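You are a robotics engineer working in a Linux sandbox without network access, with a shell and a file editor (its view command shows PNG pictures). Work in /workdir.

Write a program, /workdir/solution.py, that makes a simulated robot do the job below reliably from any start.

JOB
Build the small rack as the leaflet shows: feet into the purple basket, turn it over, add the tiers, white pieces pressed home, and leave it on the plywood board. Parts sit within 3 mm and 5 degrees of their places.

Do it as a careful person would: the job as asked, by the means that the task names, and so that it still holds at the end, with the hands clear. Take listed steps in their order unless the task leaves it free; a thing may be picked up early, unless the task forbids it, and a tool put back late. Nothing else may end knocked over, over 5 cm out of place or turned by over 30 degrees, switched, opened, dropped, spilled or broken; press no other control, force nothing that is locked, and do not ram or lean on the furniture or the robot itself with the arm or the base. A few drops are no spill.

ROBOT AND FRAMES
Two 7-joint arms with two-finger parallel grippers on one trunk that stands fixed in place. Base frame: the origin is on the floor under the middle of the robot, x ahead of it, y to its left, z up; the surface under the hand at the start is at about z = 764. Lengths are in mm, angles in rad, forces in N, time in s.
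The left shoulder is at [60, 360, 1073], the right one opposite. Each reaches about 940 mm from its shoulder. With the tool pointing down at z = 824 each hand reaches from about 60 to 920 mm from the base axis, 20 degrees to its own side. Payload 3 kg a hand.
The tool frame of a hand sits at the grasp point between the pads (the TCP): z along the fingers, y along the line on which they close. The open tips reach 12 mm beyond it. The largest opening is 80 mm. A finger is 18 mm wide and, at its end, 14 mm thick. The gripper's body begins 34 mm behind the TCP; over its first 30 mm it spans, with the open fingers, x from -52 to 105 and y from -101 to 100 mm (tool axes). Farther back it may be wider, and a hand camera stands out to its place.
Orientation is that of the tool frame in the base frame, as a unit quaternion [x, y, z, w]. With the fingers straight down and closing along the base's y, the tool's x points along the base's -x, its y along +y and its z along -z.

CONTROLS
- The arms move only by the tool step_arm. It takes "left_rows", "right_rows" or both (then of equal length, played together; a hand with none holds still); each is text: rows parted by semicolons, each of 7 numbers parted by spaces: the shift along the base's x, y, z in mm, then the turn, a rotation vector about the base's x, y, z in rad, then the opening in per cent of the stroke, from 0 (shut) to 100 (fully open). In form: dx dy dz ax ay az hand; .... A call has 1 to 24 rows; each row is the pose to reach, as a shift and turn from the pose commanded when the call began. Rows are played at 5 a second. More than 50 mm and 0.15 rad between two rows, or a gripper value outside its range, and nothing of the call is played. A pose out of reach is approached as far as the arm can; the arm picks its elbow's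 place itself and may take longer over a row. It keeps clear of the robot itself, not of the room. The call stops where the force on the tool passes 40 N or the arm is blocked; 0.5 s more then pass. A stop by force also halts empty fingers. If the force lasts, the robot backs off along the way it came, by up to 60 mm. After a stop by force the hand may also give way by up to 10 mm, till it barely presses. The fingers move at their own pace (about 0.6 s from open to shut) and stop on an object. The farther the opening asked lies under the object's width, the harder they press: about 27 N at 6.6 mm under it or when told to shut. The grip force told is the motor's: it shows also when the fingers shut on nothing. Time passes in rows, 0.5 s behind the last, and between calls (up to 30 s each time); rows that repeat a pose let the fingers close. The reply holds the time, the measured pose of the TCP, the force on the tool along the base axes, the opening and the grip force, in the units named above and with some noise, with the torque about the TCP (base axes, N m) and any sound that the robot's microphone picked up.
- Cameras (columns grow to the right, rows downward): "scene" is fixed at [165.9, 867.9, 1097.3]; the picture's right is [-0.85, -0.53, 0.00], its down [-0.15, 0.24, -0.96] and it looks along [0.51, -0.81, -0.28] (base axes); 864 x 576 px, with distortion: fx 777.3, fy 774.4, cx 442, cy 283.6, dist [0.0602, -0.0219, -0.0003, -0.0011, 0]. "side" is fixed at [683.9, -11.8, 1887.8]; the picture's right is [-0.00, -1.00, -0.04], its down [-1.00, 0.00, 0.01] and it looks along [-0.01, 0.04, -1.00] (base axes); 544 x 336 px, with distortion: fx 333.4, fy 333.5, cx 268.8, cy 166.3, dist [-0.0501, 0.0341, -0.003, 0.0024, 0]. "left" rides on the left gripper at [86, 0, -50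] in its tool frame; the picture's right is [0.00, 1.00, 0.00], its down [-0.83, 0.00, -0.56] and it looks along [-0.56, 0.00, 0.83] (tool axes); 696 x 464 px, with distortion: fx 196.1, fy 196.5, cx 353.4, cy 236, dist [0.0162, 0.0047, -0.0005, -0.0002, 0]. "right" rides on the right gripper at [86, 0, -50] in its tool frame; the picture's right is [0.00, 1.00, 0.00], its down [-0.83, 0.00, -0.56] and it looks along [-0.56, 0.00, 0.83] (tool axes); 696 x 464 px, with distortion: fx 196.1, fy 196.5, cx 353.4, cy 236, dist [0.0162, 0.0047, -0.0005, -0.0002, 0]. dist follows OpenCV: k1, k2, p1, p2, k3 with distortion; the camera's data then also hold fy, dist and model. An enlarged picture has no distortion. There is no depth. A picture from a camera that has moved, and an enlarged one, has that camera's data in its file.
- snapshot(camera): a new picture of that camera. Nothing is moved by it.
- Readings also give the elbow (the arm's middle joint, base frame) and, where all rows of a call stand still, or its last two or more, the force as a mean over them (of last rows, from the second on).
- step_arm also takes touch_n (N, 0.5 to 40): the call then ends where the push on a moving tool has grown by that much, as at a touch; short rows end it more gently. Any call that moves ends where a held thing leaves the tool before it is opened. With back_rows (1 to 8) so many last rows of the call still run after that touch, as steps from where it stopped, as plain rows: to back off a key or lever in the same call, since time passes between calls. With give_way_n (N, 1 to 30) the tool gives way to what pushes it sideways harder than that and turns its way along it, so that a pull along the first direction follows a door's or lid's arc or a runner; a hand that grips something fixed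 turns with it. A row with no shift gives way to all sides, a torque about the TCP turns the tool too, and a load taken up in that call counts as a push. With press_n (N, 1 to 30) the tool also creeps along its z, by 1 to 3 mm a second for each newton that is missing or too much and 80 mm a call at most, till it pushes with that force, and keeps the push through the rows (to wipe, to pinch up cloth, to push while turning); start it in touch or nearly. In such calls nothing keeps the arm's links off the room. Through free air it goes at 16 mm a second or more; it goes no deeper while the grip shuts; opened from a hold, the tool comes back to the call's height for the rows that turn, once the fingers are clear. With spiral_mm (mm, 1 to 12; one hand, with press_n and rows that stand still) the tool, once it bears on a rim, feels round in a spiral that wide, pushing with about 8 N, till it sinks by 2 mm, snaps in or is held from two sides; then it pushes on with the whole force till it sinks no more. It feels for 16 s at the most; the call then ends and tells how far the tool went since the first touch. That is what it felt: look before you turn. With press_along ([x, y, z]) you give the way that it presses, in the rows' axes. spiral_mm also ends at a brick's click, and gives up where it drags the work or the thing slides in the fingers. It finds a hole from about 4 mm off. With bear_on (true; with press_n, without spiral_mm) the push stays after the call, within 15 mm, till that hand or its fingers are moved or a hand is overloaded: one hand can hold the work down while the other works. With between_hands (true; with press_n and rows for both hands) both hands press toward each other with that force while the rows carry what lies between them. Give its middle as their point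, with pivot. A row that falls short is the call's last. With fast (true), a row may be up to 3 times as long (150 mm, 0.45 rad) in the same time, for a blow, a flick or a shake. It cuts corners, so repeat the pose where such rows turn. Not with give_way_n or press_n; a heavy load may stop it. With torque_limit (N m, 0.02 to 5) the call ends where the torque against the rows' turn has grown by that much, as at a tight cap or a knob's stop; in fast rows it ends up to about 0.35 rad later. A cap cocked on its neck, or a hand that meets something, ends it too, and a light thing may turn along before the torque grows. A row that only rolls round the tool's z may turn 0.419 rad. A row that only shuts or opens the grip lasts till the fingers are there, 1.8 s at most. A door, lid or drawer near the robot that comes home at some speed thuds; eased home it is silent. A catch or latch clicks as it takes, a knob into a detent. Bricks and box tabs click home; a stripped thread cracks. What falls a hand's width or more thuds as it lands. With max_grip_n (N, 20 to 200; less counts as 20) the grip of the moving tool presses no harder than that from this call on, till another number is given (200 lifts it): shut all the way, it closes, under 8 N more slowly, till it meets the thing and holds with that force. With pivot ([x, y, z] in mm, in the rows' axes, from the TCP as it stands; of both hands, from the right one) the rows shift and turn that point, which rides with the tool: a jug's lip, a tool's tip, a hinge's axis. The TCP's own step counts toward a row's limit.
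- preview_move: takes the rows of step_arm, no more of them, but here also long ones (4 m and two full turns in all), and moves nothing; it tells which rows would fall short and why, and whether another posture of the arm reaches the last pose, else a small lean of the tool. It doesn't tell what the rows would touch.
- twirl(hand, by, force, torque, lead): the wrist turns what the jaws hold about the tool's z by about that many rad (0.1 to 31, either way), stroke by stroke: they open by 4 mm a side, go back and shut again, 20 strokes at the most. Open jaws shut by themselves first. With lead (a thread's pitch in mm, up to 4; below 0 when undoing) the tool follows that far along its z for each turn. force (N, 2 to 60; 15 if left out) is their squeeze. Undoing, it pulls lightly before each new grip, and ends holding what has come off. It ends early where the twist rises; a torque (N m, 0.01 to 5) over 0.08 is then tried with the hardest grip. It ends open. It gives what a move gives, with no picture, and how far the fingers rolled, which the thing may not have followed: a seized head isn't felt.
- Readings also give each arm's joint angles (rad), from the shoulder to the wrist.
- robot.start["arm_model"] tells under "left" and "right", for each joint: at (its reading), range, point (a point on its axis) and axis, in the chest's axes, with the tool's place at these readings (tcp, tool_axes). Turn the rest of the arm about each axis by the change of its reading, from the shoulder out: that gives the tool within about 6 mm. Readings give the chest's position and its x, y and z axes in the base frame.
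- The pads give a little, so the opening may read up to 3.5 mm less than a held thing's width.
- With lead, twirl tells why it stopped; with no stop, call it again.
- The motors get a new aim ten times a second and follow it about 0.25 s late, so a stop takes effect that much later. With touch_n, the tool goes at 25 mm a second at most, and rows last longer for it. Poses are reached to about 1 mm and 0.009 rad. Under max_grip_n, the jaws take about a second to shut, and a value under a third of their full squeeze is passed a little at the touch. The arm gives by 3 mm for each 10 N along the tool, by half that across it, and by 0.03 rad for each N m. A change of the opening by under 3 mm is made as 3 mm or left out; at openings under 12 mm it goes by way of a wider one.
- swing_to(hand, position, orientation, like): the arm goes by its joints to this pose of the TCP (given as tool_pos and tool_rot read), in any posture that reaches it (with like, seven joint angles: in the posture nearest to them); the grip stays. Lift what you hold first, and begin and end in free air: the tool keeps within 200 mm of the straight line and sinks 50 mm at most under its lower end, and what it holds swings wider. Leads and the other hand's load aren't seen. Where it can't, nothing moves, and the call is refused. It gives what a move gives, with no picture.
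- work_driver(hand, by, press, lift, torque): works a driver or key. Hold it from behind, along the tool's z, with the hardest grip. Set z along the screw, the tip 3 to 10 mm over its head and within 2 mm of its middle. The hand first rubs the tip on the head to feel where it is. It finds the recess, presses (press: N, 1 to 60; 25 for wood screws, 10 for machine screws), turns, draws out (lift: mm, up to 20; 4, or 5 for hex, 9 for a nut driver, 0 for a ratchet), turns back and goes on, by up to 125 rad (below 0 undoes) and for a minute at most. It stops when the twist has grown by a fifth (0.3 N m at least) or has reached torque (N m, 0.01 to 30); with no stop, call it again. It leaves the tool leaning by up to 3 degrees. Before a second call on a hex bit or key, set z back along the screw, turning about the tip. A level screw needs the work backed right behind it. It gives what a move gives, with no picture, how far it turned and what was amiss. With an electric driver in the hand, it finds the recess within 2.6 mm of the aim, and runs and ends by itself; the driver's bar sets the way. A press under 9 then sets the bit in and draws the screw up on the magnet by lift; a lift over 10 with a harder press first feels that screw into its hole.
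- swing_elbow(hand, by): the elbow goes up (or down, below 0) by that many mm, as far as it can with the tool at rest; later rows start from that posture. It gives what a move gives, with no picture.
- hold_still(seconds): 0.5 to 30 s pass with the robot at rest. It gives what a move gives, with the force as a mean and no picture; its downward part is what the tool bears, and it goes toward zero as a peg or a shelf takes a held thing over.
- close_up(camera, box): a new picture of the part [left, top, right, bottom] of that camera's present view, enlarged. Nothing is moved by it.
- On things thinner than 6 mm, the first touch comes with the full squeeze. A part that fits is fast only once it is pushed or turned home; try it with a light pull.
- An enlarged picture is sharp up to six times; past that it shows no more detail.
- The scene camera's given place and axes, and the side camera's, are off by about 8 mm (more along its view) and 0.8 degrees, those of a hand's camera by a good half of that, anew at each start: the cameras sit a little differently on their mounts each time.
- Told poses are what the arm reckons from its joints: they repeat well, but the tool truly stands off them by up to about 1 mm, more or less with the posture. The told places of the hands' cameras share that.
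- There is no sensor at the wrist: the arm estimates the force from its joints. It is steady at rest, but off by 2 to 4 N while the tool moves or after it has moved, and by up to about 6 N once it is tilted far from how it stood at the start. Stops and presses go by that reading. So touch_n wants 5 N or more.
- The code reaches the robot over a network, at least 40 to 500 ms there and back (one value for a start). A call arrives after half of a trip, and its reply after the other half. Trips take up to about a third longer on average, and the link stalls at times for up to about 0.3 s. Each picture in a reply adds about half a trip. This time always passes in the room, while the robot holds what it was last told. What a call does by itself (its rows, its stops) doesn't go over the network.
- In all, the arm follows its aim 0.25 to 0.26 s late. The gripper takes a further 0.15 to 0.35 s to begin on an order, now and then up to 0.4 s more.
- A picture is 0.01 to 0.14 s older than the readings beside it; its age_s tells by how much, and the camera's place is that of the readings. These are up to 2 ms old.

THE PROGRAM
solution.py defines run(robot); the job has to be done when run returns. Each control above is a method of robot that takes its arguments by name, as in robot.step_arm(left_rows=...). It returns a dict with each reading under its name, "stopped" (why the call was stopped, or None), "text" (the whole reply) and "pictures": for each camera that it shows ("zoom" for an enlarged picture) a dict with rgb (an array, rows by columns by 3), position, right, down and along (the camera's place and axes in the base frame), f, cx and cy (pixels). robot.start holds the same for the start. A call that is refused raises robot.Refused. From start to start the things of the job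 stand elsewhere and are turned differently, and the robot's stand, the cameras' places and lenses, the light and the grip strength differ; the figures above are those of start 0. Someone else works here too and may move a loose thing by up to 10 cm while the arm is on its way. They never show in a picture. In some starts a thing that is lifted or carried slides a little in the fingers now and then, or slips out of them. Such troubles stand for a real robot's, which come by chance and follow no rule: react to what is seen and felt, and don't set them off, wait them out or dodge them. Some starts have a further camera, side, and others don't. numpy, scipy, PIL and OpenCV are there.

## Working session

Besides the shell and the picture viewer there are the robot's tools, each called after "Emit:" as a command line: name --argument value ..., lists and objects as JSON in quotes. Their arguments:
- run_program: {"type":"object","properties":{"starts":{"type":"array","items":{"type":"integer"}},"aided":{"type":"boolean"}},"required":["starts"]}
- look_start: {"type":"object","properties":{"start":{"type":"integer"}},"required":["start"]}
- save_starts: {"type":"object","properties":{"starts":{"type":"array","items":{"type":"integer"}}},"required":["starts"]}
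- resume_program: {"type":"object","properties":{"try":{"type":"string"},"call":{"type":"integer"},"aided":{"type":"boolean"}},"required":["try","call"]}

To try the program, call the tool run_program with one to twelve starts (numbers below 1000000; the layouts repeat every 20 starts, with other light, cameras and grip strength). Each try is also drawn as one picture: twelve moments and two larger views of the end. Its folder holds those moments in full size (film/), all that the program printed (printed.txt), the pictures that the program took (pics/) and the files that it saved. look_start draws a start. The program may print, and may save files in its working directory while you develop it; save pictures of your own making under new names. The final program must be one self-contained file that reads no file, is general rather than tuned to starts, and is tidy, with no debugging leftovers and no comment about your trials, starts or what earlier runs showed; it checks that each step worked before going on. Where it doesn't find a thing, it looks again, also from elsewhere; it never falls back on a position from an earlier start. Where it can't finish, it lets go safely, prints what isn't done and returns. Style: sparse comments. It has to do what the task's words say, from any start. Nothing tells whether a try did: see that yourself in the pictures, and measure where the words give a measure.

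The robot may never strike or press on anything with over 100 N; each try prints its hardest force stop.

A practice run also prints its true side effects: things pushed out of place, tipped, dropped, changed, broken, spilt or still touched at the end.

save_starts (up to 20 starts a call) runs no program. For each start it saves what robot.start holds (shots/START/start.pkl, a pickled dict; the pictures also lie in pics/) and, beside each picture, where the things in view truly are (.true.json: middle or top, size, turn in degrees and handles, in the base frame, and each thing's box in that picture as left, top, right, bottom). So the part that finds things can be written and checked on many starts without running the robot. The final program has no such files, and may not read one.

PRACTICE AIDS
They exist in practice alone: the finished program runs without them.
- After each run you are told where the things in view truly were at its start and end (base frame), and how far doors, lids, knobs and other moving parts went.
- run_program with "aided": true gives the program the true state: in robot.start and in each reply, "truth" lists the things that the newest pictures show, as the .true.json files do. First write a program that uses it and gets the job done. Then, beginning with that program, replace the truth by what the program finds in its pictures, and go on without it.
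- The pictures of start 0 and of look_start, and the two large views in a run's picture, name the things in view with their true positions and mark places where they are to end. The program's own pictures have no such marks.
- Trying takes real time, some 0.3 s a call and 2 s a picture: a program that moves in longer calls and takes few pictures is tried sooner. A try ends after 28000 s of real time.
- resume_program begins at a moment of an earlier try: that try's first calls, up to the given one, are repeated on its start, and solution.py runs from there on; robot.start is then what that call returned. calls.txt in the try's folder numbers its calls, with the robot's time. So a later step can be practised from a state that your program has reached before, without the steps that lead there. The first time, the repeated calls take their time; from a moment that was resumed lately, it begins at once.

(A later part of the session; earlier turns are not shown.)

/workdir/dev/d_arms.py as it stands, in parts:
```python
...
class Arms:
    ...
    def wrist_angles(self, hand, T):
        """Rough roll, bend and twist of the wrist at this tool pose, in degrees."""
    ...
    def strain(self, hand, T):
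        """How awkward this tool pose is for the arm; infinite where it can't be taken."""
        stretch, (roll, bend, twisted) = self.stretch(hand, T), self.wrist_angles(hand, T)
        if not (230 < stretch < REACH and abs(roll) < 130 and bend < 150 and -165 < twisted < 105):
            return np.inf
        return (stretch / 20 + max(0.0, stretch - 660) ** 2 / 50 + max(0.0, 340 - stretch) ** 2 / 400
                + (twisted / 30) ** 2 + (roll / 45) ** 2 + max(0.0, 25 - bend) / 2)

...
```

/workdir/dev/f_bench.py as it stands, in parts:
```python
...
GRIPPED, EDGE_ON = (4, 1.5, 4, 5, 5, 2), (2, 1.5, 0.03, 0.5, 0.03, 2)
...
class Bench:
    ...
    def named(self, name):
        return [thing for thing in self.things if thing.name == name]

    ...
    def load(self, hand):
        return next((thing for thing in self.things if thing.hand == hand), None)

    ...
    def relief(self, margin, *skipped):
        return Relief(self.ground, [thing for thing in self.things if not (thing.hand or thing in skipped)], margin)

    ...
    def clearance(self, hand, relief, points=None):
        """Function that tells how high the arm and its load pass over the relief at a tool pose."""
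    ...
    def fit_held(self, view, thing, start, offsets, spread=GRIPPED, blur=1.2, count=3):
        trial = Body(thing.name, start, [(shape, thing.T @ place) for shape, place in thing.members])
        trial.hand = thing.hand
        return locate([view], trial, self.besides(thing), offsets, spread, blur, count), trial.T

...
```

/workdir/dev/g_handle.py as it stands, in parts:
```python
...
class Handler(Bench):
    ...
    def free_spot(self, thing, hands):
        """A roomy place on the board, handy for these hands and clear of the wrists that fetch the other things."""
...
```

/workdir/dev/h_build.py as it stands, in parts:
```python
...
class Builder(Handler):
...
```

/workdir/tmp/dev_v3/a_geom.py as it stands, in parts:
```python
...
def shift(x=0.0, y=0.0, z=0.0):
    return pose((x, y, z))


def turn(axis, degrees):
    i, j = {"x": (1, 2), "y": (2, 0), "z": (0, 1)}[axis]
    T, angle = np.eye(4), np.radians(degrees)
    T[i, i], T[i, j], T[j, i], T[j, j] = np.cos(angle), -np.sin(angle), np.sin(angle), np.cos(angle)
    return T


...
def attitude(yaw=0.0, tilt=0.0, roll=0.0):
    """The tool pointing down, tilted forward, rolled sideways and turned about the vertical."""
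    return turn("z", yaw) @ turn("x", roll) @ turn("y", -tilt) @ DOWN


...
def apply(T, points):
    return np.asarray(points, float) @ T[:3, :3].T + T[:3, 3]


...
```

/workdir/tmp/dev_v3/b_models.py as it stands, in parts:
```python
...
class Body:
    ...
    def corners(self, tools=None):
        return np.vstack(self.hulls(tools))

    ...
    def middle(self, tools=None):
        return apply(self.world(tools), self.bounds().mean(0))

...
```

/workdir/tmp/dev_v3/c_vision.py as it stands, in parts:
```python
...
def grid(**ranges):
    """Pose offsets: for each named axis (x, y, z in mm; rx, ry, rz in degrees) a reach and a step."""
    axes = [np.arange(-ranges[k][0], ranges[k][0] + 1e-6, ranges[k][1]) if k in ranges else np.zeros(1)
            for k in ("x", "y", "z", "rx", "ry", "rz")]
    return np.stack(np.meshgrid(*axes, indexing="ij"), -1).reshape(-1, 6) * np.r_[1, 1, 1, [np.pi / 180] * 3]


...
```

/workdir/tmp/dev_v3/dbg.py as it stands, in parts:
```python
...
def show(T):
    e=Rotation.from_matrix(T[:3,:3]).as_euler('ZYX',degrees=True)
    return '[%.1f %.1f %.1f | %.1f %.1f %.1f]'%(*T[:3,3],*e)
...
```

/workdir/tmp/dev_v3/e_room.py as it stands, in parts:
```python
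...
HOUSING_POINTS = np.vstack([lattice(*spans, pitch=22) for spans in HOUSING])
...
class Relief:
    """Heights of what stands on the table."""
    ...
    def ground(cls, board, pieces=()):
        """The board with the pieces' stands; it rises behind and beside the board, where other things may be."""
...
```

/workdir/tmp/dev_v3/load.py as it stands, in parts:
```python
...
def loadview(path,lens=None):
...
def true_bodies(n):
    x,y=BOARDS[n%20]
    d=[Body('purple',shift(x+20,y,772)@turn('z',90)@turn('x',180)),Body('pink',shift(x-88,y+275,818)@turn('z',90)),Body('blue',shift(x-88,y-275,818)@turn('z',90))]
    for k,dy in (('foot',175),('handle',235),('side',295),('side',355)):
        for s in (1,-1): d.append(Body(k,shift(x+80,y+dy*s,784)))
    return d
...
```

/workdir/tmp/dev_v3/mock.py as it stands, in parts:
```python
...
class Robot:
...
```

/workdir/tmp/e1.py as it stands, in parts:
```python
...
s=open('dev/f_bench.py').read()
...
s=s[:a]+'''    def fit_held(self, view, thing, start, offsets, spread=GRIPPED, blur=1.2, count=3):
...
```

```bash
cd /workdir; grep -h "FORCED" runs/024_start*/log.txt | cut -c1-90 | awk '{printf "%s | ", $0; if (NR%2==0) print ""}'; echo; grep -c leant runs/024_start*/log.txt; grep -v '^      #' runs/024_start50/log.txt | sed -n '/PICK left purple/,$p' | grep -v "push\|trials\|^choose\|FORCED\|^gap" | cut -c1-170 | head -120
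```

```text
  FORCED foot [0.0 0.2 -0.9 | -0.3 0.1 2.9] 0.85 |   FORCED foot [0.5 0.7 0.1 | -0.3 -0.4 -0.1] 0.92 | 
  FORCED side [-0.5 -1.0 0.7 | -0.8 0.1 0.8] 0.81 |   FORCED side [0.3 -0.2 0.2 | -0.2 -0.4 -1.5] 0.67 | 
  FORCED pink [0.2 2.1 0.2 | -0.1 0.2 0.4] 0.85 |   FORCED side [-0.5 -0.8 -1.0 | 0.3 -0.2 -0.4] 0.77 | 
  FORCED side [0.3 -0.1 0.3 | -0.2 -0.3 0.1] 0.75 |   FORCED blue [0.5 -0.8 0.0 | 0.2 0.1 -0.3] 0.86 | 
  FORCED handle [-0.9 0.1 -0.4 | -0.2 0.2 1.8] 0.78 |   FORCED handle [0.3 0.1 0.2 | 0.6 0.1 -2.8] 0.73 | 
  FORCED foot [-0.7 -0.2 -0.7 | 0.2 -0.1 2.9] 0.91 |   FORCED foot [-1.4 0.1 -0.7 | -0.4 -0.4 2.3] 0.89 | 
  FORCED side [-1.0 -1.6 -1.3 | 0.2 -0.2 0.3] 0.74 |   FORCED side [1.3 -0.3 -0.2 | 0.7 -0.1 -1.3] 0.67 | 
  FORCED pink [-0.1 1.9 -0.4 | -0.5 -0.1 0.3] 0.84 |   FORCED side [-1.2 -0.2 -0.6 | 0.2 -0.3 -0.2] 0.8 | 
  FORCED side [-1.6 -1.7 -1.9 | -1.0 0.1 0.1] 0.76 |   FORCED blue [-67.4 1.0 10.9 | -1.4 -23.0 6.1] 0.35 | 
  FORCED foot [1.1 -0.3 -0.6 | 0.7 -0.1 1.6] 0.84 |   FORCED foot [-0.5 0.5 1.2 | -0.3 0.4 -0.2] 0.86 | 
  FORCED side [0.7 0.6 -1.1 | -0.4 0.0 0.1] 0.82 |   FORCED side [-1.2 0.3 -0.7 | 0.2 0.3 -0.2] 0.72 | 
  FORCED pink [1.3 0.3 0.3 | 0.1 -0.1 0.0] 0.88 |   FORCED side [0.4 0.9 -0.8 | 0.9 -0.4 0.1] 0.8 | 
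  FORCED side [-1.1 0.8 1.6 | -0.6 0.2 -0.9] 0.78 |   FORCED blue [0.7 -1.5 0.4 | -0.2 -0.1 -0.2] 0.84 | 
  FORCED handle [0.4 0.1 -0.9 | 0.3 0.0 0.6] 0.82 |   FORCED handle [-0.8 0.2 -0.7 | -0.1 0.5 -0.1] 0.78 | 
  FORCED foot [2.0 -0.5 -1.8 | 0.0 -0.2 0.9] 0.83 |   FORCED foot [-0.7 0.3 1.3 | -0.2 -0.1 -0.4] 0.84 | 
  FORCED side [1.7 -0.4 -1.8 | -0.3 -0.2 0.5] 0.77 |   FORCED side [-0.9 -0.5 0.9 | 0.3 0.0 -1.3] 0.66 | 
  FORCED pink [-0.2 -0.0 -1.5 | -0.2 0.1 0.3] 0.9 |   FORCED side [1.8 -1.4 -1.6 | -0.1 -0.2 -0.0] 0.81 | 
  FORCED side [-0.6 -0.2 1.6 | -0.1 -0.2 0.1] 0.74 |   FORCED blue [-0.1 -0.2 1.7 | 0.3 -0.1 -0.1] 0.86 | 
  FORCED handle [1.0 -0.4 -1.3 | 0.3 -0.2 0.0] 0.84 |   FORCED handle [-0.6 -0.0 1.6 | -0.1 -0.2 -0.6] 0.75 | 

runs/024_start40/log.txt:0
runs/024_start50/log.txt:0
runs/024_start51/log.txt:0
runs/024_start53/log.txt:0
PICK left purple [758.3 294.2 832.3 | 0.0 -0.0 0.0] [85.0 -0.0 -61.0 | -90.0 0.0 0.0] (6, 0.0, False) 30 30.94 185.1
confirm purple [758.2 209.0 771.4 | 90.0 -0.1 -180.0] 0.83 v039_left
HAND OVER left purple [735.9 19.4 972.2 | 173.0 11.7 -81.7] [765.8 -26.1 1073.5 | 138.6 -75.9 132.5] [0.0 55.5 -8.0 | -180.0 0.0 -171.0] 198.6
held purple [-2.2 -0.6 -0.7 | 0.1 0.5 -4.1] [0.78 0.78 0.77] v040_right
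held purple [-0.2 0.6 0.4 | 0.0 -0.1 0.8] [0.85] v041_right
  unwound right
held purple [0.7 -2.0 1.2 | 0.3 -0.3 -0.7] [0.77 0.5  0.66] v042_right
set down stopped in row 7 (right hand): the force on the tool changed by as much as was asked; the commanded pose now lies on the row's line, as far along as the tool got
confirm purple [661.3 187.6 844.6 | 89.7 0.0 -0.0] 0.86 v043_right
PICK left side [815.3 504.0 852.8 | -0.1 -6.9 -0.2] [0.3 0.0 69.2 | 180.0 7.0 180.0] (6, 4.2, True) 30 39.03 249.1
confirm side [815.0 504.2 783.5 | -0.0 0.2 -0.0] 0.88 v044_left
SEAT left side [661.7 272.3 914.2 | -0.4 -7.2 -0.2] 496.3 266.8
held side [-1.0 -1.6 -1.3 | 0.2 -0.2 0.3] [0.74 0.37 0.74] v046_right
held side [0.3 -0.2 0.1 | 0.2 -0.1 0.1] [0.94] v045_left
confirm purple [660.5 187.5 843.4 | 89.6 0.1 0.1] 0.91 v045_left
held side [0.4 0.1 -0.1 | -0.1 -0.1 -0.0] [0.94] v047_left
confirm purple [660.3 187.7 843.2 | 89.6 0.3 0.1] 0.94 v047_left
misfit side [-0.1 -0.0 0.8 | 0.1 -0.1 0.2] 0.89 0.93 [660.6 188.0 843.3 | 89.4 0.2 0.3] v048_left
PICK right side [816.6 -145.2 853.7 | -0.1 -13.9 0.0] [0.5 0.0 70.0 | 180.0 14.0 180.0] (6, 8.4, True) 30 44.48 302.1
confirm side [815.4 -145.6 784.8 | 0.0 0.3 -0.1] 0.88 v050_right
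SEAT right side [660.8 103.4 913.9 | -0.6 -14.0 -0.4] 634.84 319.9
held side [1.3 -0.3 -0.2 | 0.7 -0.1 -1.3] [0.67 0.39 0.66] v052_left
held side [0.1 -0.1 0.4 | 0.4 -0.0 -0.0] [0.9] v051_right
confirm purple [662.0 187.9 844.5 | 89.5 -0.1 0.3] 0.91 v051_right
held side [-0.1 0.0 0.2 | 0.2 -0.0 0.0] [0.86] v053_right
confirm purple [662.3 187.8 844.2 | 89.5 -0.2 0.3] 0.89 v053_right
misfit side [-0.0 -0.0 0.2 | -0.0 -0.2 -0.3] 0.87 0.89 [660.9 187.6 843.4 | 89.8 -0.1 0.3] v054_left
PICK left pink [591.8 484.5 809.5 | -90.1 -0.3 9.0] [0.0 55.5 -8.0 | 0.0 0.0 171.0] (16, 0.0, True) 40 36.44 365.1
confirm pink [647.1 484.4 817.7 | 89.9 0.0 0.1] 0.93 v056_left
SEAT left pink [605.6 188.4 938.2 | -90.0 0.1 8.7] 458.68 378.4
held pink [-0.1 1.9 -0.4 | -0.5 -0.1 0.3] [0.84] v058_right
held pink [-0.2 1.0 -0.2 | -0.3 -0.0 0.8] [0.95] v057_left
confirm purple [661.6 187.6 843.4 | 89.7 -0.2 0.2] 0.88 v057_left
held pink [-0.0 0.0 -0.5 | 0.0 0.1 0.1] [0.93] v059_left
misfit pink [-0.0 -0.5 -0.0 | -0.0 -0.0 0.5] 0.87 0.92 [661.8 187.4 844.1 | 89.8 -0.1 -0.1] v060_left
PICK left side [815.7 564.0 853.4 | 0.1 -13.9 -0.2] [0.5 0.0 70.0 | 180.0 14.0 180.0] (6, 8.4, True) 30 44.26 412.9
confirm side [815.4 564.3 783.6 | -0.0 0.0 0.0] 0.92 v062_left
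SEAT left side [662.6 271.9 1016.8 | 0.2 -14.2 -0.0] 489.36 425.1
held side [-1.2 -0.2 -0.6 | 0.2 -0.3 -0.2] [0.8] v064_right
held side [0.3 0.6 0.4 | -0.3 0.1 0.3] [0.84] v063_left
confirm purple [661.8 187.5 843.5 | 89.8 -0.1 0.2] 0.9 v063_left
held side [0.2 -0.6 0.2 | 0.0 0.1 -0.2] [0.81] v065_left
confirm purple [661.8 187.4 843.5 | 89.8 -0.1 0.3] 0.89 v065_left
misfit side [0.0 -0.2 0.4 | 0.1 0.0 0.8] 0.87 0.91 [663.3 187.4 843.4 | 90.2 0.2 0.1] v066_left
PICK right side [816.7 -85.1 854.4 | 0.1 -20.9 0.0] [0.5 0.0 70.7 | 180.0 21.0 180.0] (6, 12.6, True) 30 50.76 459.9
confirm side [815.9 -85.3 784.5 | 0.1 0.1 -0.1] 0.88 v068_right
SEAT right side [665.2 103.2 1016.4 | 0.4 -20.7 -0.3] 631.15 477.0
TROUBLE the right hand holds nothing
DROPPED side [780.2 -42.0 864.0 | 0.1 0.1 -0.1]
review purple [664.6 187.4 844.1 | 90.2 0.2 0.1] 0.85
review blue [648.2 -65.4 818.4 | 90.0 0.1 -0.5] 0.94
sight side [749.4 -50.2 832.9 | -66.8 71.2 -57.1] 0.49 v069_right
sight side [796.0 -80.5 795.2 | -6.1 0.1 -56.9] 0.77 v073_right
PICK right side [745.1 -68.3 817.9 | 83.8 -33.1 0.2] [-52.0 -15.2 18.0 | 90.0 90.0 0.0] (15, 50.0, False) 24 116.74 517.9
confirm side [796.5 -80.2 793.7 | -5.7 -0.0 -56.0] 0.72 v077_right
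TROUBLE the right hand holds nothing
PICK right side [745.4 -68.6 816.3 | -95.7 34.0 0.0] [-52.0 -15.2 18.0 | -90.0 -90.0 0.0] (15, 50.0, False) 24 110.42 544.0
confirm side [799.5 -84.3 791.1 | -1.6 0.5 -59.5] 0.21 v078_right
TROUBLE the side part is not where it was
review purple [664.5 187.3 844.3 | 90.2 0.2 0.1] 0.85
review blue [648.0 -65.4 817.9 | 90.0 0.0 -0.6] 0.93
sight side [779.9 -110.0 790.6 | 175.6 2.8 89.5] 0.84 v079_right
sight side [780.1 -109.8 790.0 | -4.3 -2.8 -89.3] 0.74 v083_right
PICK right side [830.2 -129.8 802.3 | -92.7 30.7 3.2] [52.0 -10.0 -16.1 | -90.0 -60.0 0.0] (9, 33.0, False) 33 93.79 596.9
  unwound right
confirm side [780.6 -110.3 789.4 | -4.3 -3.2 -89.7] 0.75 v087_right
TROUBLE the right hand holds nothing
PICK right side [830.8 -127.1 801.9 | 86.6 -15.3 -3.4] [52.0 -9.7 -12.9 | 90.0 75.0 -0.0] (9, 24.0, False) 33 92.95 625.3
  unwound right
confirm side [778.6 -110.6 789.2 | -1.9 -2.9 -89.9] 0.76 v088_right
held side [1.6 0.4 0.0 | 0.5 -0.0 0.5] [0.71 0.61 0.67] v089_right
HAND OVER right side [624.5 -26.7 971.6 | -140.2 40.2 109.4] [620.2 29.7 1049.2 | -169.7 -46.6 -142.6] [0.0 0.0 68.5 | 180.0 0.0 180.0] 642.8
held side [-1.8 1.1 1.1 | -1.1 0.2 2.1] [0.91] v090_left
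held side [1.1 -0.6 0.1 | -0.1 -0.0 -0.0] [0.9] v091_left
SEAT left side [665.4 102.4 1015.3 | 0.2 0.2 -0.2] 589.71 670.2
held side [-1.6 -1.7 -1.9 | -1.0 0.1 0.1] [0.76 0.39 0.72] v093_right
held side [0.0 -0.0 -0.5 | 0.0 0.0 -0.4] [0.88] v092_left
confirm purple [663.1 187.3 843.3 | 90.2 -0.0 0.2] 0.93 v092_left
held side [0.1 -0.1 -0.2 | 0.1 0.1 0.1] [0.85] v094_left
confirm purple [663.2 187.3 843.6 | 90.2 -0.0 0.2] 0.93 v094_left
misfit side [-0.1 0.3 0.6 | -0.0 -0.1 -0.2] 0.81 0.89 [663.7 187.0 843.6 | 90.3 -0.2 0.2] v095_left
PICK left blue [592.6 -65.4 809.3 | -90.0 -0.0 9.6] [0.0 55.5 -8.0 | 0.0 0.0 171.0] (16, 0.0, True) 40 32.45 705.8
confirm blue [646.4 -65.3 817.6 | 89.9 -0.1 0.0] 0.91 v097_left
SEAT left blue [608.7 186.0 1040.3 | -89.8 0.3 8.8] 485.49 719.6
held blue [-67.4 1.0 10.9 | -1.4 -23.0 6.1] [0.25 0.35 0.29] v099_right
held blue [18.6 1.7 -7.3 | 1.3 5.9 1.5] [0.35 0.47 0.5 ] v098_left
held blue [54.3 0.0 6.6 | 1.8 11.1 -1.1] [0.24 0.29 0.3  0.29] v100_right
TROUBLE the blue part was not made out in the hand
TROUBLE there is no place to put the blue part
TROUBLE there is no place to put the blue part
TROUBLE there is no place to put the blue part
TROUBLE there is no place to put the blue part
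TROUBLE there is no place to put the blue part
TROUBLE there is no place to put the blue part
TROUBLE there is no place to put the blue part
TROUBLE there is no place to put the blue part
end 773.8 952
```

View /workdir/runs/024_start50/film.png

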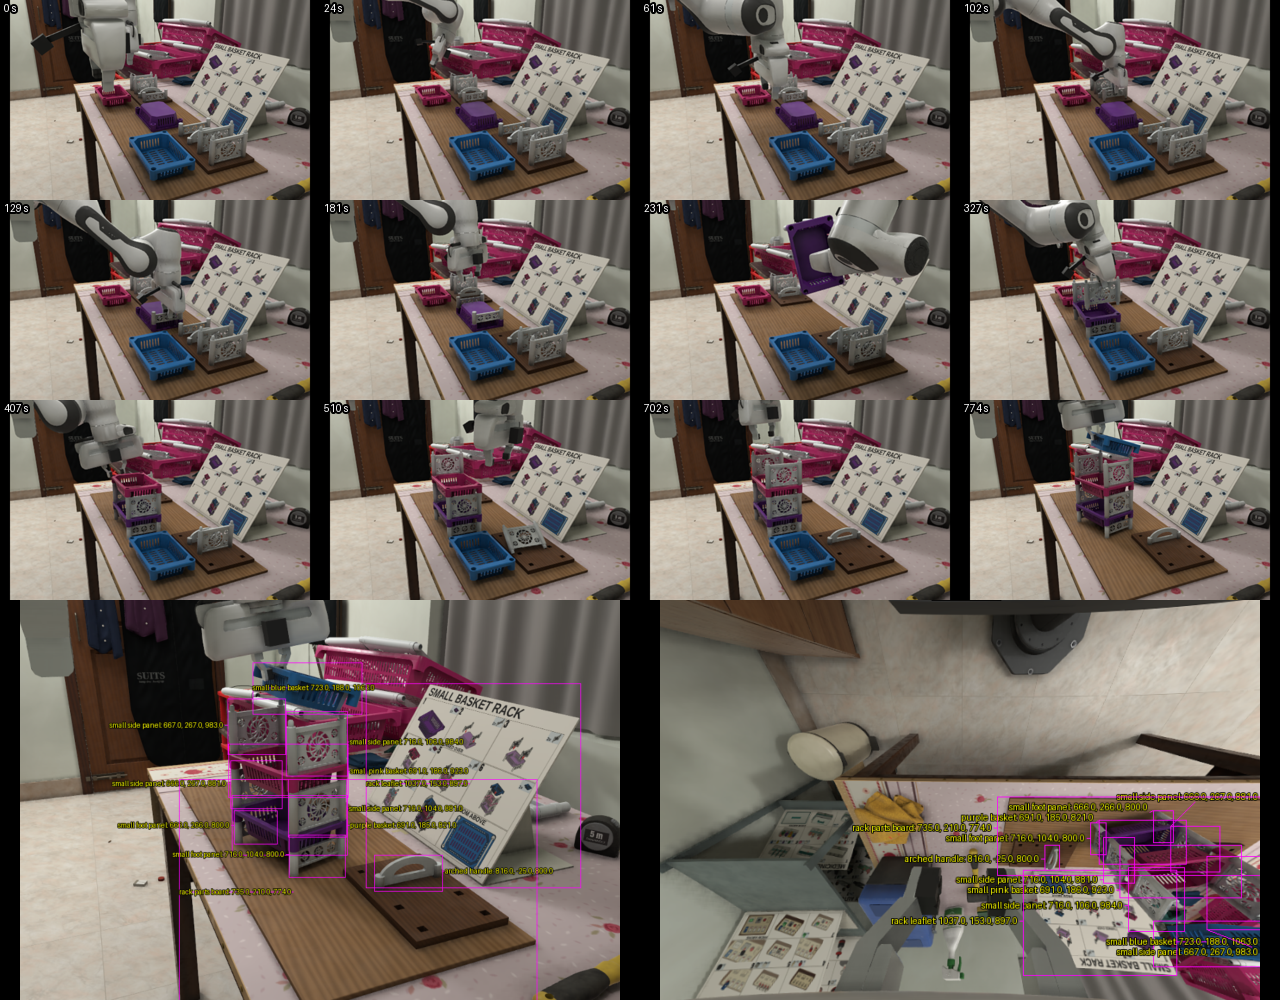

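```bash
cd /workdir; sed -n '/PICK left blue/,/was not made out/p' runs/024_start50/log.txt | cut -c1-175; python - <<'E'
import pickle,cv2,numpy as np
ims=[]
for v in ('v097_left','v098_left','v099_right','v100_right'):
    d=pickle.load(open('runs/024_start50/%s.pkl'%v,'rb')); ims.append(cv2.resize(d['picture']['rgb'][...,::-1],(696,464)))
    print(v,[(t['name'],{k:t[k] for k in t if k not in('name','box')}) for t in (d['truth'] or []) if 'blue' in t['name'] or 'purple' in t['name']])
cv2.imwrite('tmp/m.png',np.vstack([np.hstack(ims[:2]),np.hstack(ims[2:])]))
E
```

```text
PICK left blue [592.6 -65.4 809.3 | -90.0 -0.0 9.6] [0.0 55.5 -8.0 | 0.0 0.0 171.0] (16, 0.0, True) 40 32.45 705.8
      #364 t713 l p[585. -65. 851.] e[-0.6 -0.1  0.3] a[ 0.1 -0.2 -0.2] F[-1. -1.  1.] gap40.0 st562 w[ 12.  34. -40.] q[ 21.  38.  20. 103. -31.  37. -30.] 
confirm blue [646.4 -65.3 817.6 | 89.9 -0.1 0.0] 0.91 v097_left
      #366 t714 l p[588. -65. 834.] e[0.4 0.7 0.6] a[-0.1  0.3  0. ] F[-1. -1.  0.] gap40.0 st567 w[ 10.  34. -42.] q[ 21.  40.  20. 102. -31.  37. -30.] 
      #367 t716 l p[591. -65. 810.] e[-0.3  0.   0.2] a[ 0.   0.1 -0.1] F[ 1. -2. -2.] gap40.0 st572 w[ 10.  34. -42.] q[ 22.  43.  19. 100. -32.  35. -29.] 
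      #368 t718 l p[591. -65. 810.] e[-0.2  0.   0.5] a[ 0.  -0.  -0.1] F[ 1. -2. -1.] gap9.0 st572 w[ 11.  34. -41.] q[ 22.  43.  19. 100. -32.  35. -29.] 
gap 9.0
      #369 t720 l p[590. -66. 825.] e[-0.7 -0.3 -0.4] a[ 0.   0.3 -0.1] F[-1.  0. -3.] gap9.0 st571 w[ 10.  34. -42.] q[ 21.  41.  20. 101. -31.  37. -30.] 
SEAT left blue [608.7 186.0 1040.3 | -89.8 0.3 8.8] 485.49 719.6
      #370 t723 l p[ 673.  187. 1094.] e[-0.7  0.2  0.4] a[ 0.1 -0.   0.3] F[-2. -1. -1.] gap10.1 st561 w[  4.  57. -71.] q[ -3.  11.  21. 105.  -8.  57. -68.] 
      #372 t727 r p[ 690.  -28. 1205.] e[ 0.2 -0.3 -0.2] a[-0.1 -0.  -0.1] F[-2. -2.  0.] gap25.2 st626 w[ 34.  63. -73.] q[ 14.  17.   9.  85.  30.  62. -68.] 
      #374 t730 r p[ 380. -346. 1172.] e[-0.2 -0.4 -0.1] a[-0.3 -0.2 -0.1] F[-0. -0. -1.] gap25.2 st383 w[-0. 81.  3.] q[ -6. -44.   7. 143.   4.  81.  -2.] 
held blue [-67.4 1.0 10.9 | -1.4 -23.0 6.1] [0.25 0.35 0.29] v099_right
  FORCED blue [-67.4 1.0 10.9 | -1.4 -23.0 6.1] 0.35
held blue [18.6 1.7 -7.3 | 1.3 5.9 1.5] [0.35 0.47 0.5 ] v098_left
      #376 t740 r p[ 691.  -28. 1204.] e[ 0.2  0.  -0.9] a[-0.1  0.1  0.4] F[-0. -2. -1.] gap25.2 st627 w[ 34.  63. -73.] q[ 14.  17.   8.  84.  30.  63. -69.] 
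      #378 t744 r p[ 380. -347. 1172.] e[ 0.1 -0.7  0.2] a[ 0.3  0.2 -0.1] F[-1. -1.  0.] gap25.2 st385 w[ 0. 81.  2.] q[ -6. -44.   6. 143.   5.  81.  -2.] 
held blue [54.3 0.0 6.6 | 1.8 11.1 -1.1] [0.24 0.29 0.3  0.29] v100_right
TROUBLE the blue part was not made out in the hand
v097_left [('purple basket', {'centre': [664.0, 187.0, 821.0], 'size': [189.0, 123.0, 46.0], 'yaw': -90.0, 'tilt': 0, 'foot_top_z': [798.0, 844.0]}), ('small blue basket', {'centre': [647.0, -65.0, 795.0], 'size': [189.0, 123.0, 46.0], 'yaw': -90.0, 'tilt': 0, 'foot_top_z': [772.0, 818.0]})]
v098_left [('purple basket', {'centre': [691.0, 185.0, 821.0], 'size': [189.0, 123.0, 46.0], 'yaw': -73.0, 'tilt': 0, 'foot_top_z': [798.0, 844.0]}), ('small blue basket', {'centre': [722.0, 188.0, 1062.0], 'size': [189.0, 123.0, 46.0], 'yaw': -90.0, 'tilt': 18, 'foot_top_z': [1020.0, 1103.0]})]
v099_right [('purple basket', {'centre': [691.0, 185.0, 821.0], 'size': [189.0, 123.0, 46.0], 'yaw': -73.0, 'tilt': 0, 'foot_top_z': [798.0, 844.0]}), ('small blue basket', {'centre': [722.0, 189.0, 1061.0], 'size': [189.0, 123.0, 46.0], 'yaw': -89.0, 'tilt': 18, 'foot_top_z': [1020.0, 1103.0]})]
v100_right [('purple basket', {'centre': [691.0, 185.0, 821.0], 'size': [189.0, 123.0, 46.0], 'yaw': -73.0, 'tilt': 0, 'foot_top_z': [798.0, 844.0]}), ('small blue basket', {'centre': [723.0, 188.0, 1062.0], 'size': [189.0, 123.0, 46.0], 'yaw': -89.0, 'tilt': 17, 'foot_top_z': [1021.0, 1102.0]})]
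```

View /workdir/tmp/m.png

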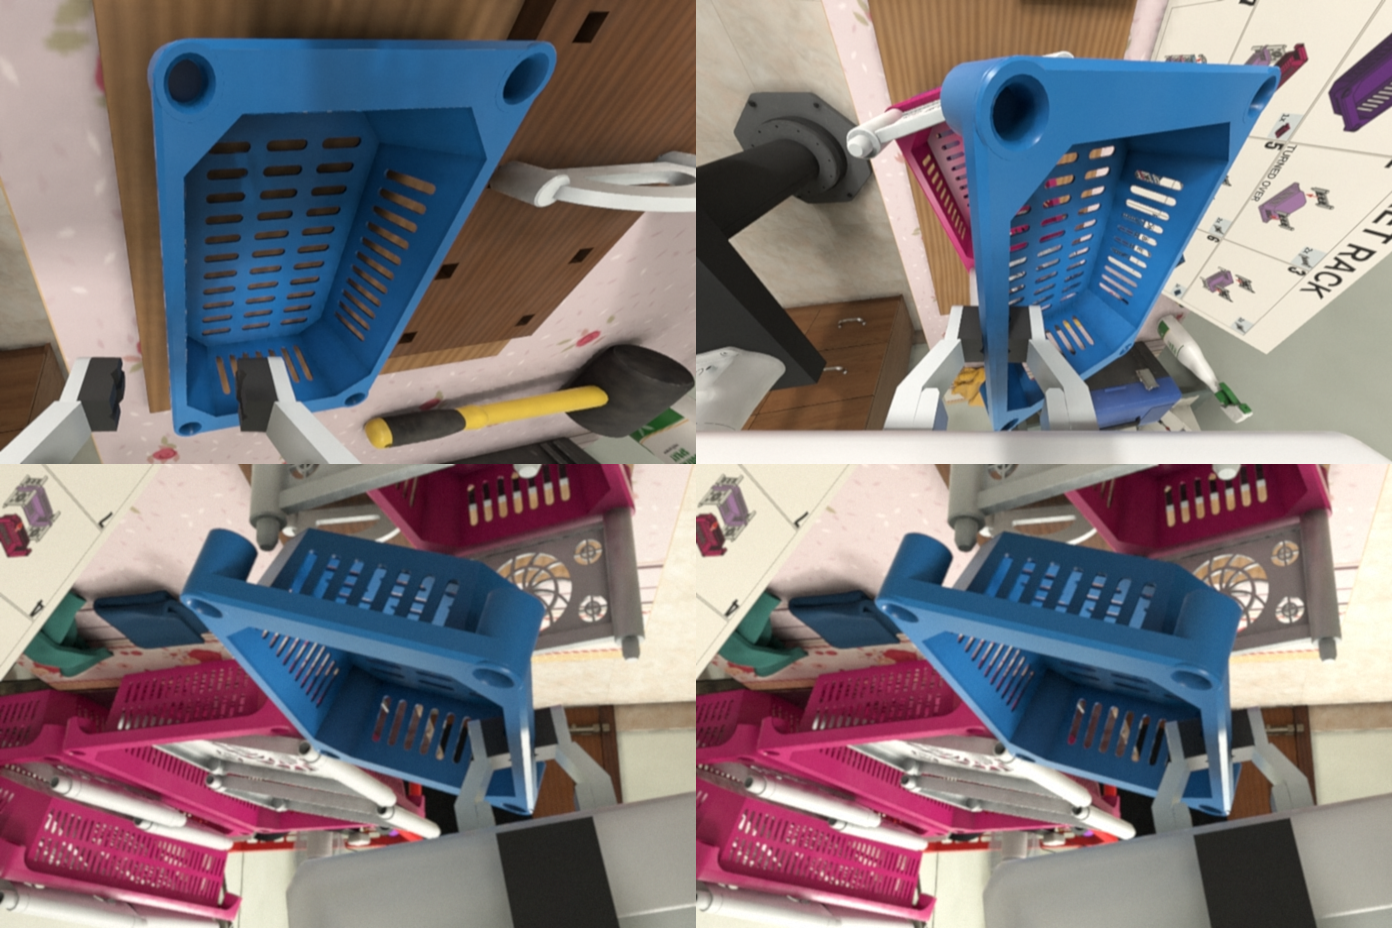

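```bash
cd /workdir; cat dev/c3_fallen.py; sed -n 1,75p dev/c2_find.py; sed -n 12,30p dev/load.py; grep -v '^      #' runs/024_start40/log.txt | grep -B3 -A14 "TROUBLE" | cut -c1-150
```

```text
# ---------------------------------------------------------------- finding things in any attitude

FREE = (5, 5, 5, 5, 5, 5)


def silhouette(view, hulls, spread=5):
    image = np.zeros(view.rgb.shape[:2], np.uint8)
    for hull in hulls:
        ahead = hull[apply(inv(view.T), hull)[:, 2] > 5]
        if len(ahead) > 2:
            cv2.fillConvexPoly(image, cv2.convexHull(np.clip(view.project(ahead), -9e3, 9e3).astype(np.int32)), 1)
    return cv2.dilate(image, np.ones((spread, spread), np.uint8)) > 0


def evidence(view, colour, known, board):
    """For each pixel, how much it speaks for (1) or against (-1) a further thing of this colour."""
    share = view.tint(colour)
    hiding = silhouette(view, [hull for body in known for hull in body.hulls(view.tools)])
    explained = silhouette(view, [hull for body in known for hull in body.hulls(view.tools, colour)])
    if colour == "white":
        tiles = lattice(*[(30 - size / 2, size / 2 - 30) for size in BOARD], (0, 0), pitch=60)
        explained |= ~hiding & ~silhouette(view, [box(56, 56, board @ pose(p)) for p in tiles])
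    votes = share * np.where(explained, 0.2, 1) - (1 - share) * np.where(hiding, 0.4, 1)
    return np.float32(votes * ~silhouette(view, [hull for hand in view.hands for hull in hand.hulls()]))


def depth_behind(view, known):
    """For each pixel, the distance beyond which a known thing is in the way."""
    depths = np.full(view.rgb.shape[:2], 2000, np.float32)
    for hull in (hull for body in known for hull in body.hulls(view.tools)):
        np.minimum(depths, np.linalg.norm(hull - view.eye, axis=1).max(), depths, where=silhouette(view, [hull], 1))
    return depths


class Volume:
    """How much each small cube around a spot looks, from all sides, like part of an unknown thing."""

    cell = 4.0

    def __init__(self, views, colour, known, board, near, reach):
        self.low = np.r_[near[:2] - reach, board[2, 3] - 12]
        size = np.ceil(np.array([2 * reach, 2 * reach, 360]) / self.cell).astype(int)
        self.votes = np.zeros(size, np.float32)
        floor = self.low + self.cell * np.moveaxis(np.indices((size[0], size[1], 1)), 0, -1)[:, :, 0]
        for view in views:
            image = np.dstack([evidence(view, colour, known, board), depth_behind(view, known)])
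            for k in range(size[2]):
                layer = floor + k * self.cell * EZ
                vote, depth = np.moveaxis(sample(image, view.project(layer)), -1, 0)
                hidden = (depth > 0) & (np.linalg.norm(layer - view.eye, axis=2) > depth)
                self.votes[:, :, k] += np.where(hidden, -0.15, vote) / len(views)
        self.votes[:, :, 0] = -1

    def mean_at(self, votes, points, centres, turns):
        at = points @ turns.as_matrix().transpose(0, 2, 1) + centres[:, None]
        index = np.clip(np.round((at - self.low) / self.cell).astype(int), 0, np.subtract(votes.shape, 1))
        return votes[tuple(np.moveaxis(index, -1, 0))].mean(1)

    def likely_poses(self, shape, count):
        """Distinct poses in which the shape fills the likely cubes best, by hill climbing from random ones."""
        rng, points = np.random.default_rng(0), shape.cloud
        for x, z, r in shape.windows:
            points = points[np.hypot(points[:, 0] - x, points[:, 2] - z) > r + 1]
        middle = points.mean(0)
        points = rng.choice(points, 160) - middle
        soft = gaussian_filter(self.votes, 1.3)
        weights = np.float64(gaussian_filter(np.maximum(self.votes, 0) ** 2, 5)).ravel() ** 3 + 1e-30
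        seeds = rng.choice(len(weights), 30000, p=weights / weights.sum())
        centres = self.low + self.cell * np.c_[np.unravel_index(seeds, soft.shape)]
        turns = Rotation.from_quat(rng.normal(size=(len(seeds), 4)))
        scores = np.concatenate([self.mean_at(soft, points, centres[k:k + 5000], turns[k:k + 5000])
                                 for k in range(0, len(seeds), 5000)])
        best = np.argsort(-scores)[:200]
        for stride in np.geomspace(9, 1, 20):
            steps = rng.normal(size=(len(best), 24, 6)) * stride * np.repeat([1, 0.025], 3)
            steps[:, 0] = 0
            steps, parents = steps.reshape(-1, 6), best.repeat(24)
            centres, turns = centres[parents] + steps[:, :3], Rotation.from_rotvec(steps[:, 3:]) * turns[parents]
            scores = self.mean_at(soft if stride > 4 else self.votes, points, centres, turns)
            best = scores.reshape(-1, 24).argmax(1) + 24 * np.arange(len(best))
        poses = []
        for k in best[np.argsort(-scores[best])]:
            T = pose(centres[k], turns[k].as_matrix()) @ shift(*-middle)
            if len(poses) < count and scores[k] > 0 and not any(alike(T, other, 14, 18) for other in poses):
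                poses.append(T)
        return poses


def find_anyhow(views, thing, known, board, near, reach, hints):
    """The match and pose of the best sighting of a thing that may lie in any way near this point."""
    def settled(T):
        trial = Body(thing.name, T, thing.members)
        trial.T = search(views, trial, known, scatter(6000, 5, 5), 3.0, 1)[0]
        share = locate(views, trial, known, scatter(3000, 2.5, 2.5), FREE, 1.5, 1)
        points = trial.cloud()[::7]
        buried = [body.contains(points) for body in known if not body.hand] + [points[:, 2] < board[2, 3] - 12]
        return share * (np.any(buried, 0).mean() < (0.15 if thing.name in POST else 0.025)), trial.T

    shape, place = ([member for member in thing.members if member[0].colour != "white"] or thing.members)[-1]
    volume = Volume(views, shape.colour, known, board, near, reach)
    trials = [(0.0, thing.T)] + [settled(T) for T in [T @ inv(place) for T in volume.likely_poses(shape, 10)] + hints]
    LOG("  trials", thing.name, np.round([trial[0] for trial in trials[1:]], 2))
    middle = shift(z=np.vstack(shape.hulls)[:, 2].mean())
    for _, T in sorted(trials, key=lambda trial: -trial[0])[:2]:
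        trials += [settled(T), settled(T @ place @ middle @ turn("x", 180) @ inv(place @ middle))]
    return max(trials, key=first)


# ---------------------------------------------------------------- finding things by their colour

BOARD = (840.0, 330.0)


class Chart:
    """Level grid of cells around a point."""

    def __init__(self, middle, reach, cell):
        self.cell = cell
        counts = np.ceil(np.broadcast_to(reach, 2) / cell).astype(int)
        self.corner = np.asarray(middle[:2], float) - counts * cell
        self.xy = self.corner + cell * np.stack(np.meshgrid(*(np.arange(2 * n + 1) for n in counts)), -1)
        self.shape = self.xy.shape[:2]

    def cells(self, points):
        return (np.asarray(points)[..., :2] - self.corner) / self.cell

    def fill(self, image, points, value):
        outline = cv2.convexHull(np.round(self.cells(points) * 8).astype(np.int32))
        return cv2.fillConvexPoly(image, outline, value, shift=3)

    def shadow(self, view, body, z):
        """The cells at height z that lie in line with the body, seen from the camera."""
        image, eye = np.zeros(self.shape, np.float32), view.eye
        for hull in body.hulls(view.tools):
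            depth = eye[2] - hull[:, 2:]
            if depth.min() > 5:
                self.fill(image, eye + (hull - eye) * (eye[2] - z) / depth, 1.0)
        return image

    def colour(self, view, colour, z):
        """The colour's share in each cell at height z, and whether the camera sees that cell."""
        points = np.dstack([self.xy, np.full(self.shape, z)])
        seen = view.covers(points)
        coarse = points[::3, ::3]
        hidden = np.any([hand.hides(view, coarse.reshape(-1, 3)) for hand in view.hands], 0).reshape(coarse.shape[:2])
        seen &= ~hidden.repeat(3, 0).repeat(3, 1)[:self.shape[0], :self.shape[1]]
        return sample(view.tint(colour), view.project(points)) * seen, seen.astype(np.float32)

    def mean_colour(self, views, colour, z):
        share, seen = np.sum([self.colour(view, colour, z) for view in views], 0)
        return share / np.maximum(seen, 1)

    def peaks(self, score, least, spacing, most):
        score, found = score.copy(), []
        while len(found) < most and score.max() > least:
            found.append(np.unravel_index(score.argmax(), self.shape))
            score[np.linalg.norm(self.xy - self.xy[found[-1]], axis=2) < spacing] = -np.inf
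        return found


def mean_over(chart, image, size, T):
    """For each cell, the image's mean over a rectangle of this size and this pose about the cell."""
    window = Chart((0, 0), np.abs(box(*size, T)[:, :2]).max(0), chart.cell)
    kernel = window.fill(np.zeros(window.shape, np.float32), box(*size, T), 1.0)
    return cv2.filter2D(image, -1, kernel / kernel.sum(), borderType=cv2.BORDER_CONSTANT)


def best_heading(score_at, yaws):
    scores = np.array([score_at(turn("z", yaw)) for yaw in yaws])
    return scores.max(0), yaws[scores.argmax(0)]


def find_board(views, near, z):
    """The pose of the board that lies under this point, and how clearly it stands out."""
    chart = Chart(near, 900, 5.0)
    wood = sum(chart.mean_colour(views, colour, z) for colour in HUES)
    framed = np.add(BOARD, 60)
    gain = framed.prod() / (framed.prod() - np.prod(BOARD))
    score, yaw = best_heading(lambda T: gain * (mean_over(chart, wood, BOARD, T) - mean_over(chart, wood, framed, T)),
                              np.arange(0, 180, 2))
    offset, angle = chart.xy - near[:2], np.radians(yaw)
        col=iter(COLOURS if n=='purple' else [n])
        b=Body(n,T,[(SHAPES[next(col) if k=='basket' else k],p) for k,p in m]); b.hand=h; b.lost=bool(lost and lost[0]); v.things.append(b)
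    return v
class FakeRobot:
    def __init__(s,n): s.start=pickle.load(open('/workdir/shots/%d/start.pkl'%n,'rb'))
BOARDS={0:(685,60),1:(585,110),2:(635,210),3:(635,160),5:(635,160),6:(635,160),9:(635,160),4:(585,210),8:(585,210),7:(535,260),10:(735,210),11:(585,60),12:(685,210),18:(685,210),13:(635,110),14:(585,160),15:(585,160),16:(735,110),17:(685,160),19:(685,160)}
def true_bodies(n):
    x,y=BOARDS[n%20]
    d=[Body('purple',shift(x+20,y,772)@turn('z',90)@turn('x',180)),Body('pink',shift(x-88,y+275,818)@turn('z',90)),Body('blue',shift(x-88,y-275,818)@turn('z',90))]
    for k,dy in (('foot',175),('handle',235),('side',295),('side',355)):
        for s in (1,-1): d.append(Body(k,shift(x+80,y+dy*s,784)))
    return d
def start_views(n):
    r=FakeRobot(n); a=Arms(r)
    return a,{c:a.view_of(c,p) for c,p in r.start['pictures'].items()}
confirm blue [597.6 -214.9 818.6 | 90.1 0.0 0.1] 0.92 v075_right
gap 9.1
SEAT right blue [546.3 50.3 1040.5 | 89.4 -0.1 -8.8] 549.34 560.6
TROUBLE the right hand holds nothing
DROPPED blue [631.5 -85.2 1096.7 | 89.5 0.3 0.4]
review purple [599.9 50.4 844.3 | 89.6 0.0 0.4] 0.85
spot blue [(0.84, '[593.7 -152.2 818.2 | 86.9 -0.2 -0.3]'), (0.52, '[593.7 -152.0 791.8 | 86.9 -0.0 179.7]')]
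sight blue [593.7 -152.2 818.2 | 86.9 -0.2 -0.3] 0.84 v076_right
spot blue [(0.89, '[593.7 -151.8 819.0 | 86.9 -0.0 0.0]'), (0.37, '[594.3 -149.3 784.0 | 87.1 -1.7 -177.9]')]
sight blue [593.7 -151.8 819.0 | 86.9 -0.0 0.0] 0.89 v080_right
choose [[70.0]] 0 0
PICK right blue [536.6 -178.7 811.0 | 86.9 0.0 -9.0] [-30.0 55.5 -8.0 | -180.0 0.0 -171.0] (16, 15.0, True) 40 40.65 601.7
confirm blue [594.1 -152.0 818.6 | 86.8 0.0 0.0] 0.92 v084_right
gap 9.1
SEAT right blue [545.6 20.4 1040.7 | 89.5 0.0 -8.5] 531.44 614.4
held blue [0.5 -0.8 0.0 | 0.2 0.1 -0.3] [0.86] v086_left
  FORCED blue [0.5 -0.8 0.0 | 0.2 0.1 -0.3] 0.86
held blue [0.6 -1.3 -1.5 | 0.0 0.0 -0.4] [0.81] v085_right
```

```bash
cd /workdir; cat > tmp/t20.py <<'E'
exec(open('/workdir/dev/load.py').read())
import time
def LOG(*a): pass
class B(Bench):
    def __init__(s,v): s.things=v.things
for path in sys.argv[1:]:
    v=loadview('/workdir/runs/'+path+'.pkl'); b=B(v); th=[t for t in v.things if t.hand][0]
    t0=time.time(); res=[]
    coarse=grid(x=(10,2.5),z=(10,2.5),rx=(4,2),ry=(10,2.5))
    for x in (-40,-20,0,20,40):
      for rx in (-20,-10,0,10,20):
        for ry in (-20,0,20):
            res.append(b.fit_held(v,th,shift(x=x)@turn('x',rx)@turn('y',ry),coarse,GRIPPED,2.0,1))
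    res.sort(key=lambda r:-r[0])
    fine = grid(x=(4, 1.3), y=(1.5, 1.5), z=(4, 2), rx=(8, 1.6), ry=(4, 2))
    print(path,th.name,'%.0fs'%(time.time()-t0),[(round(s,2),show(T)) for s,T in res[:2]])
    s,T=b.fit_held(v,th,res[0][1],fine); print('   ->',round(s,2),show(T))
E
for p in 024_start50/v098_left 024_start50/v099_right 014_start30/v069_left 014_start30/v070_left; do python tmp/t20.py $p & done; wait; nproc
```

```text
014_start30/v069_left blue 10s [(np.float64(0.83), '[-44.8 0.5 -0.0 | 0.0 -0.0 0.5]'), (np.float64(0.6), '[-44.0 0.3 -4.4 | 0.2 -3.6 0.1]')]
   -> 0.83 [-44.8 0.5 -0.0 | 0.0 -0.0 0.5]
024_start50/v098_left blue 11s [(np.float64(0.88), '[0.1 0.5 0.4 | 0.2 -0.2 18.3]'), (np.float64(0.66), '[0.2 -2.0 3.2 | 0.3 -0.3 16.0]')]
   -> 0.88 [0.1 0.5 0.4 | 0.2 -0.2 18.3]
014_start30/v070_left blue 11s [(np.float64(0.94), '[-48.3 0.1 -5.1 | 0.4 -5.9 -0.1]'), (np.float64(0.87), '[-48.3 0.4 -6.6 | 0.1 -7.0 -0.3]')]
   -> 0.93 [-48.3 0.1 -5.1 | 0.4 -5.9 -0.1]
024_start50/v099_right blue 12s [(np.float64(0.71), '[0.0 1.6 0.3 | -0.1 -0.3 17.8]'), (np.float64(0.71), '[0.0 1.6 0.3 | -0.1 -0.3 17.8]')]
   -> 0.71 [0.1 1.6 0.4 | -0.1 -0.3 17.8]
2
```

```bash
cd /workdir; cat > tmp/t21.py <<'E'
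exec(open('/workdir/dev/load.py').read())
exec(open('/workdir/dev/mock.py').read().split("os.makedirs")[0])
def LOG(*a): print(*a)
v=loadview('/workdir/runs/024_start50/v100_right.pkl')
b=Builder(Robot(10)); b.things=v.things; b.board=v.board; b.level=v.board[2,3]
b.ground=Relief.ground(b.board,true_bodies(10)[3:]); b.rack=b.named('purple')[0]
th=b.named('blue')[0]; spot=b.free_spot(th,['left']); print(show(spot),show(b.board))
clear=b.clearance('left',b.relief(6),HOUSING_POINTS)
for yaw in (0,-90,90):
  for tilt,roll in ((0,0),(0,10),(0,-10),(20,0),(-20,0)):
    T=attitude(yaw,tilt,roll); c,m=th.corners({'left':T}),th.middle({'left':T})
    T=shift(*spot[:2,3]-m[:2],b.level-c[:,2].min())@T
    print(yaw,tilt,roll,round(b.arms.strain('left',T),1),round(clear(T),1),round(b.relief(6).clearance(apply(T,HOUSING_POINTS)),1),b.arms.wrist_angles('left',T).round())
E
python tmp/t21.py
```

```text
[821.0 188.0 772.0 | 90.0 0.0 0.0] [736.0 208.0 772.0 | 90.0 0.0 0.0]
0 0 0 inf -73.7 -70.7 [ 0. 65. 16.]
0 0 10 inf -171.9 -171.9 [10. 75. 22.]
0 0 -10 60.3 -59.0 -59.0 [-11.  60.   8.]
0 20 0 32.8 -137.2 -137.2 [12. 29. 28.]
0 -20 0 inf -12.4 82.6 [-5. 94. 14.]
-90 0 0 38.6 -85.7 -85.7 [ -0.  50. -76.]
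-90 0 10 36.2 -148.3 -148.3 [  5.  33. -72.]
-90 0 -10 50.8 -59.7 -59.7 [ -2.  70. -78.]
-90 20 0 42.9 -95.8 -95.8 [ -27.   49. -100.]
-90 -20 0 37.8 -95.2 -95.2 [ 21.  64. -60.]
90 0 0 inf -49.3 -2.5 [  0.  72. 102.]
90 0 10 inf -58.4 -47.4 [ -2.  82. 101.]
90 0 -10 inf -62.9 46.6 [  3.  55. 104.]
90 20 0 inf -71.5 3.8 [ 19.  80. 112.]
90 -20 0 inf -57.7 3.7 [-21.  71.  90.]
```

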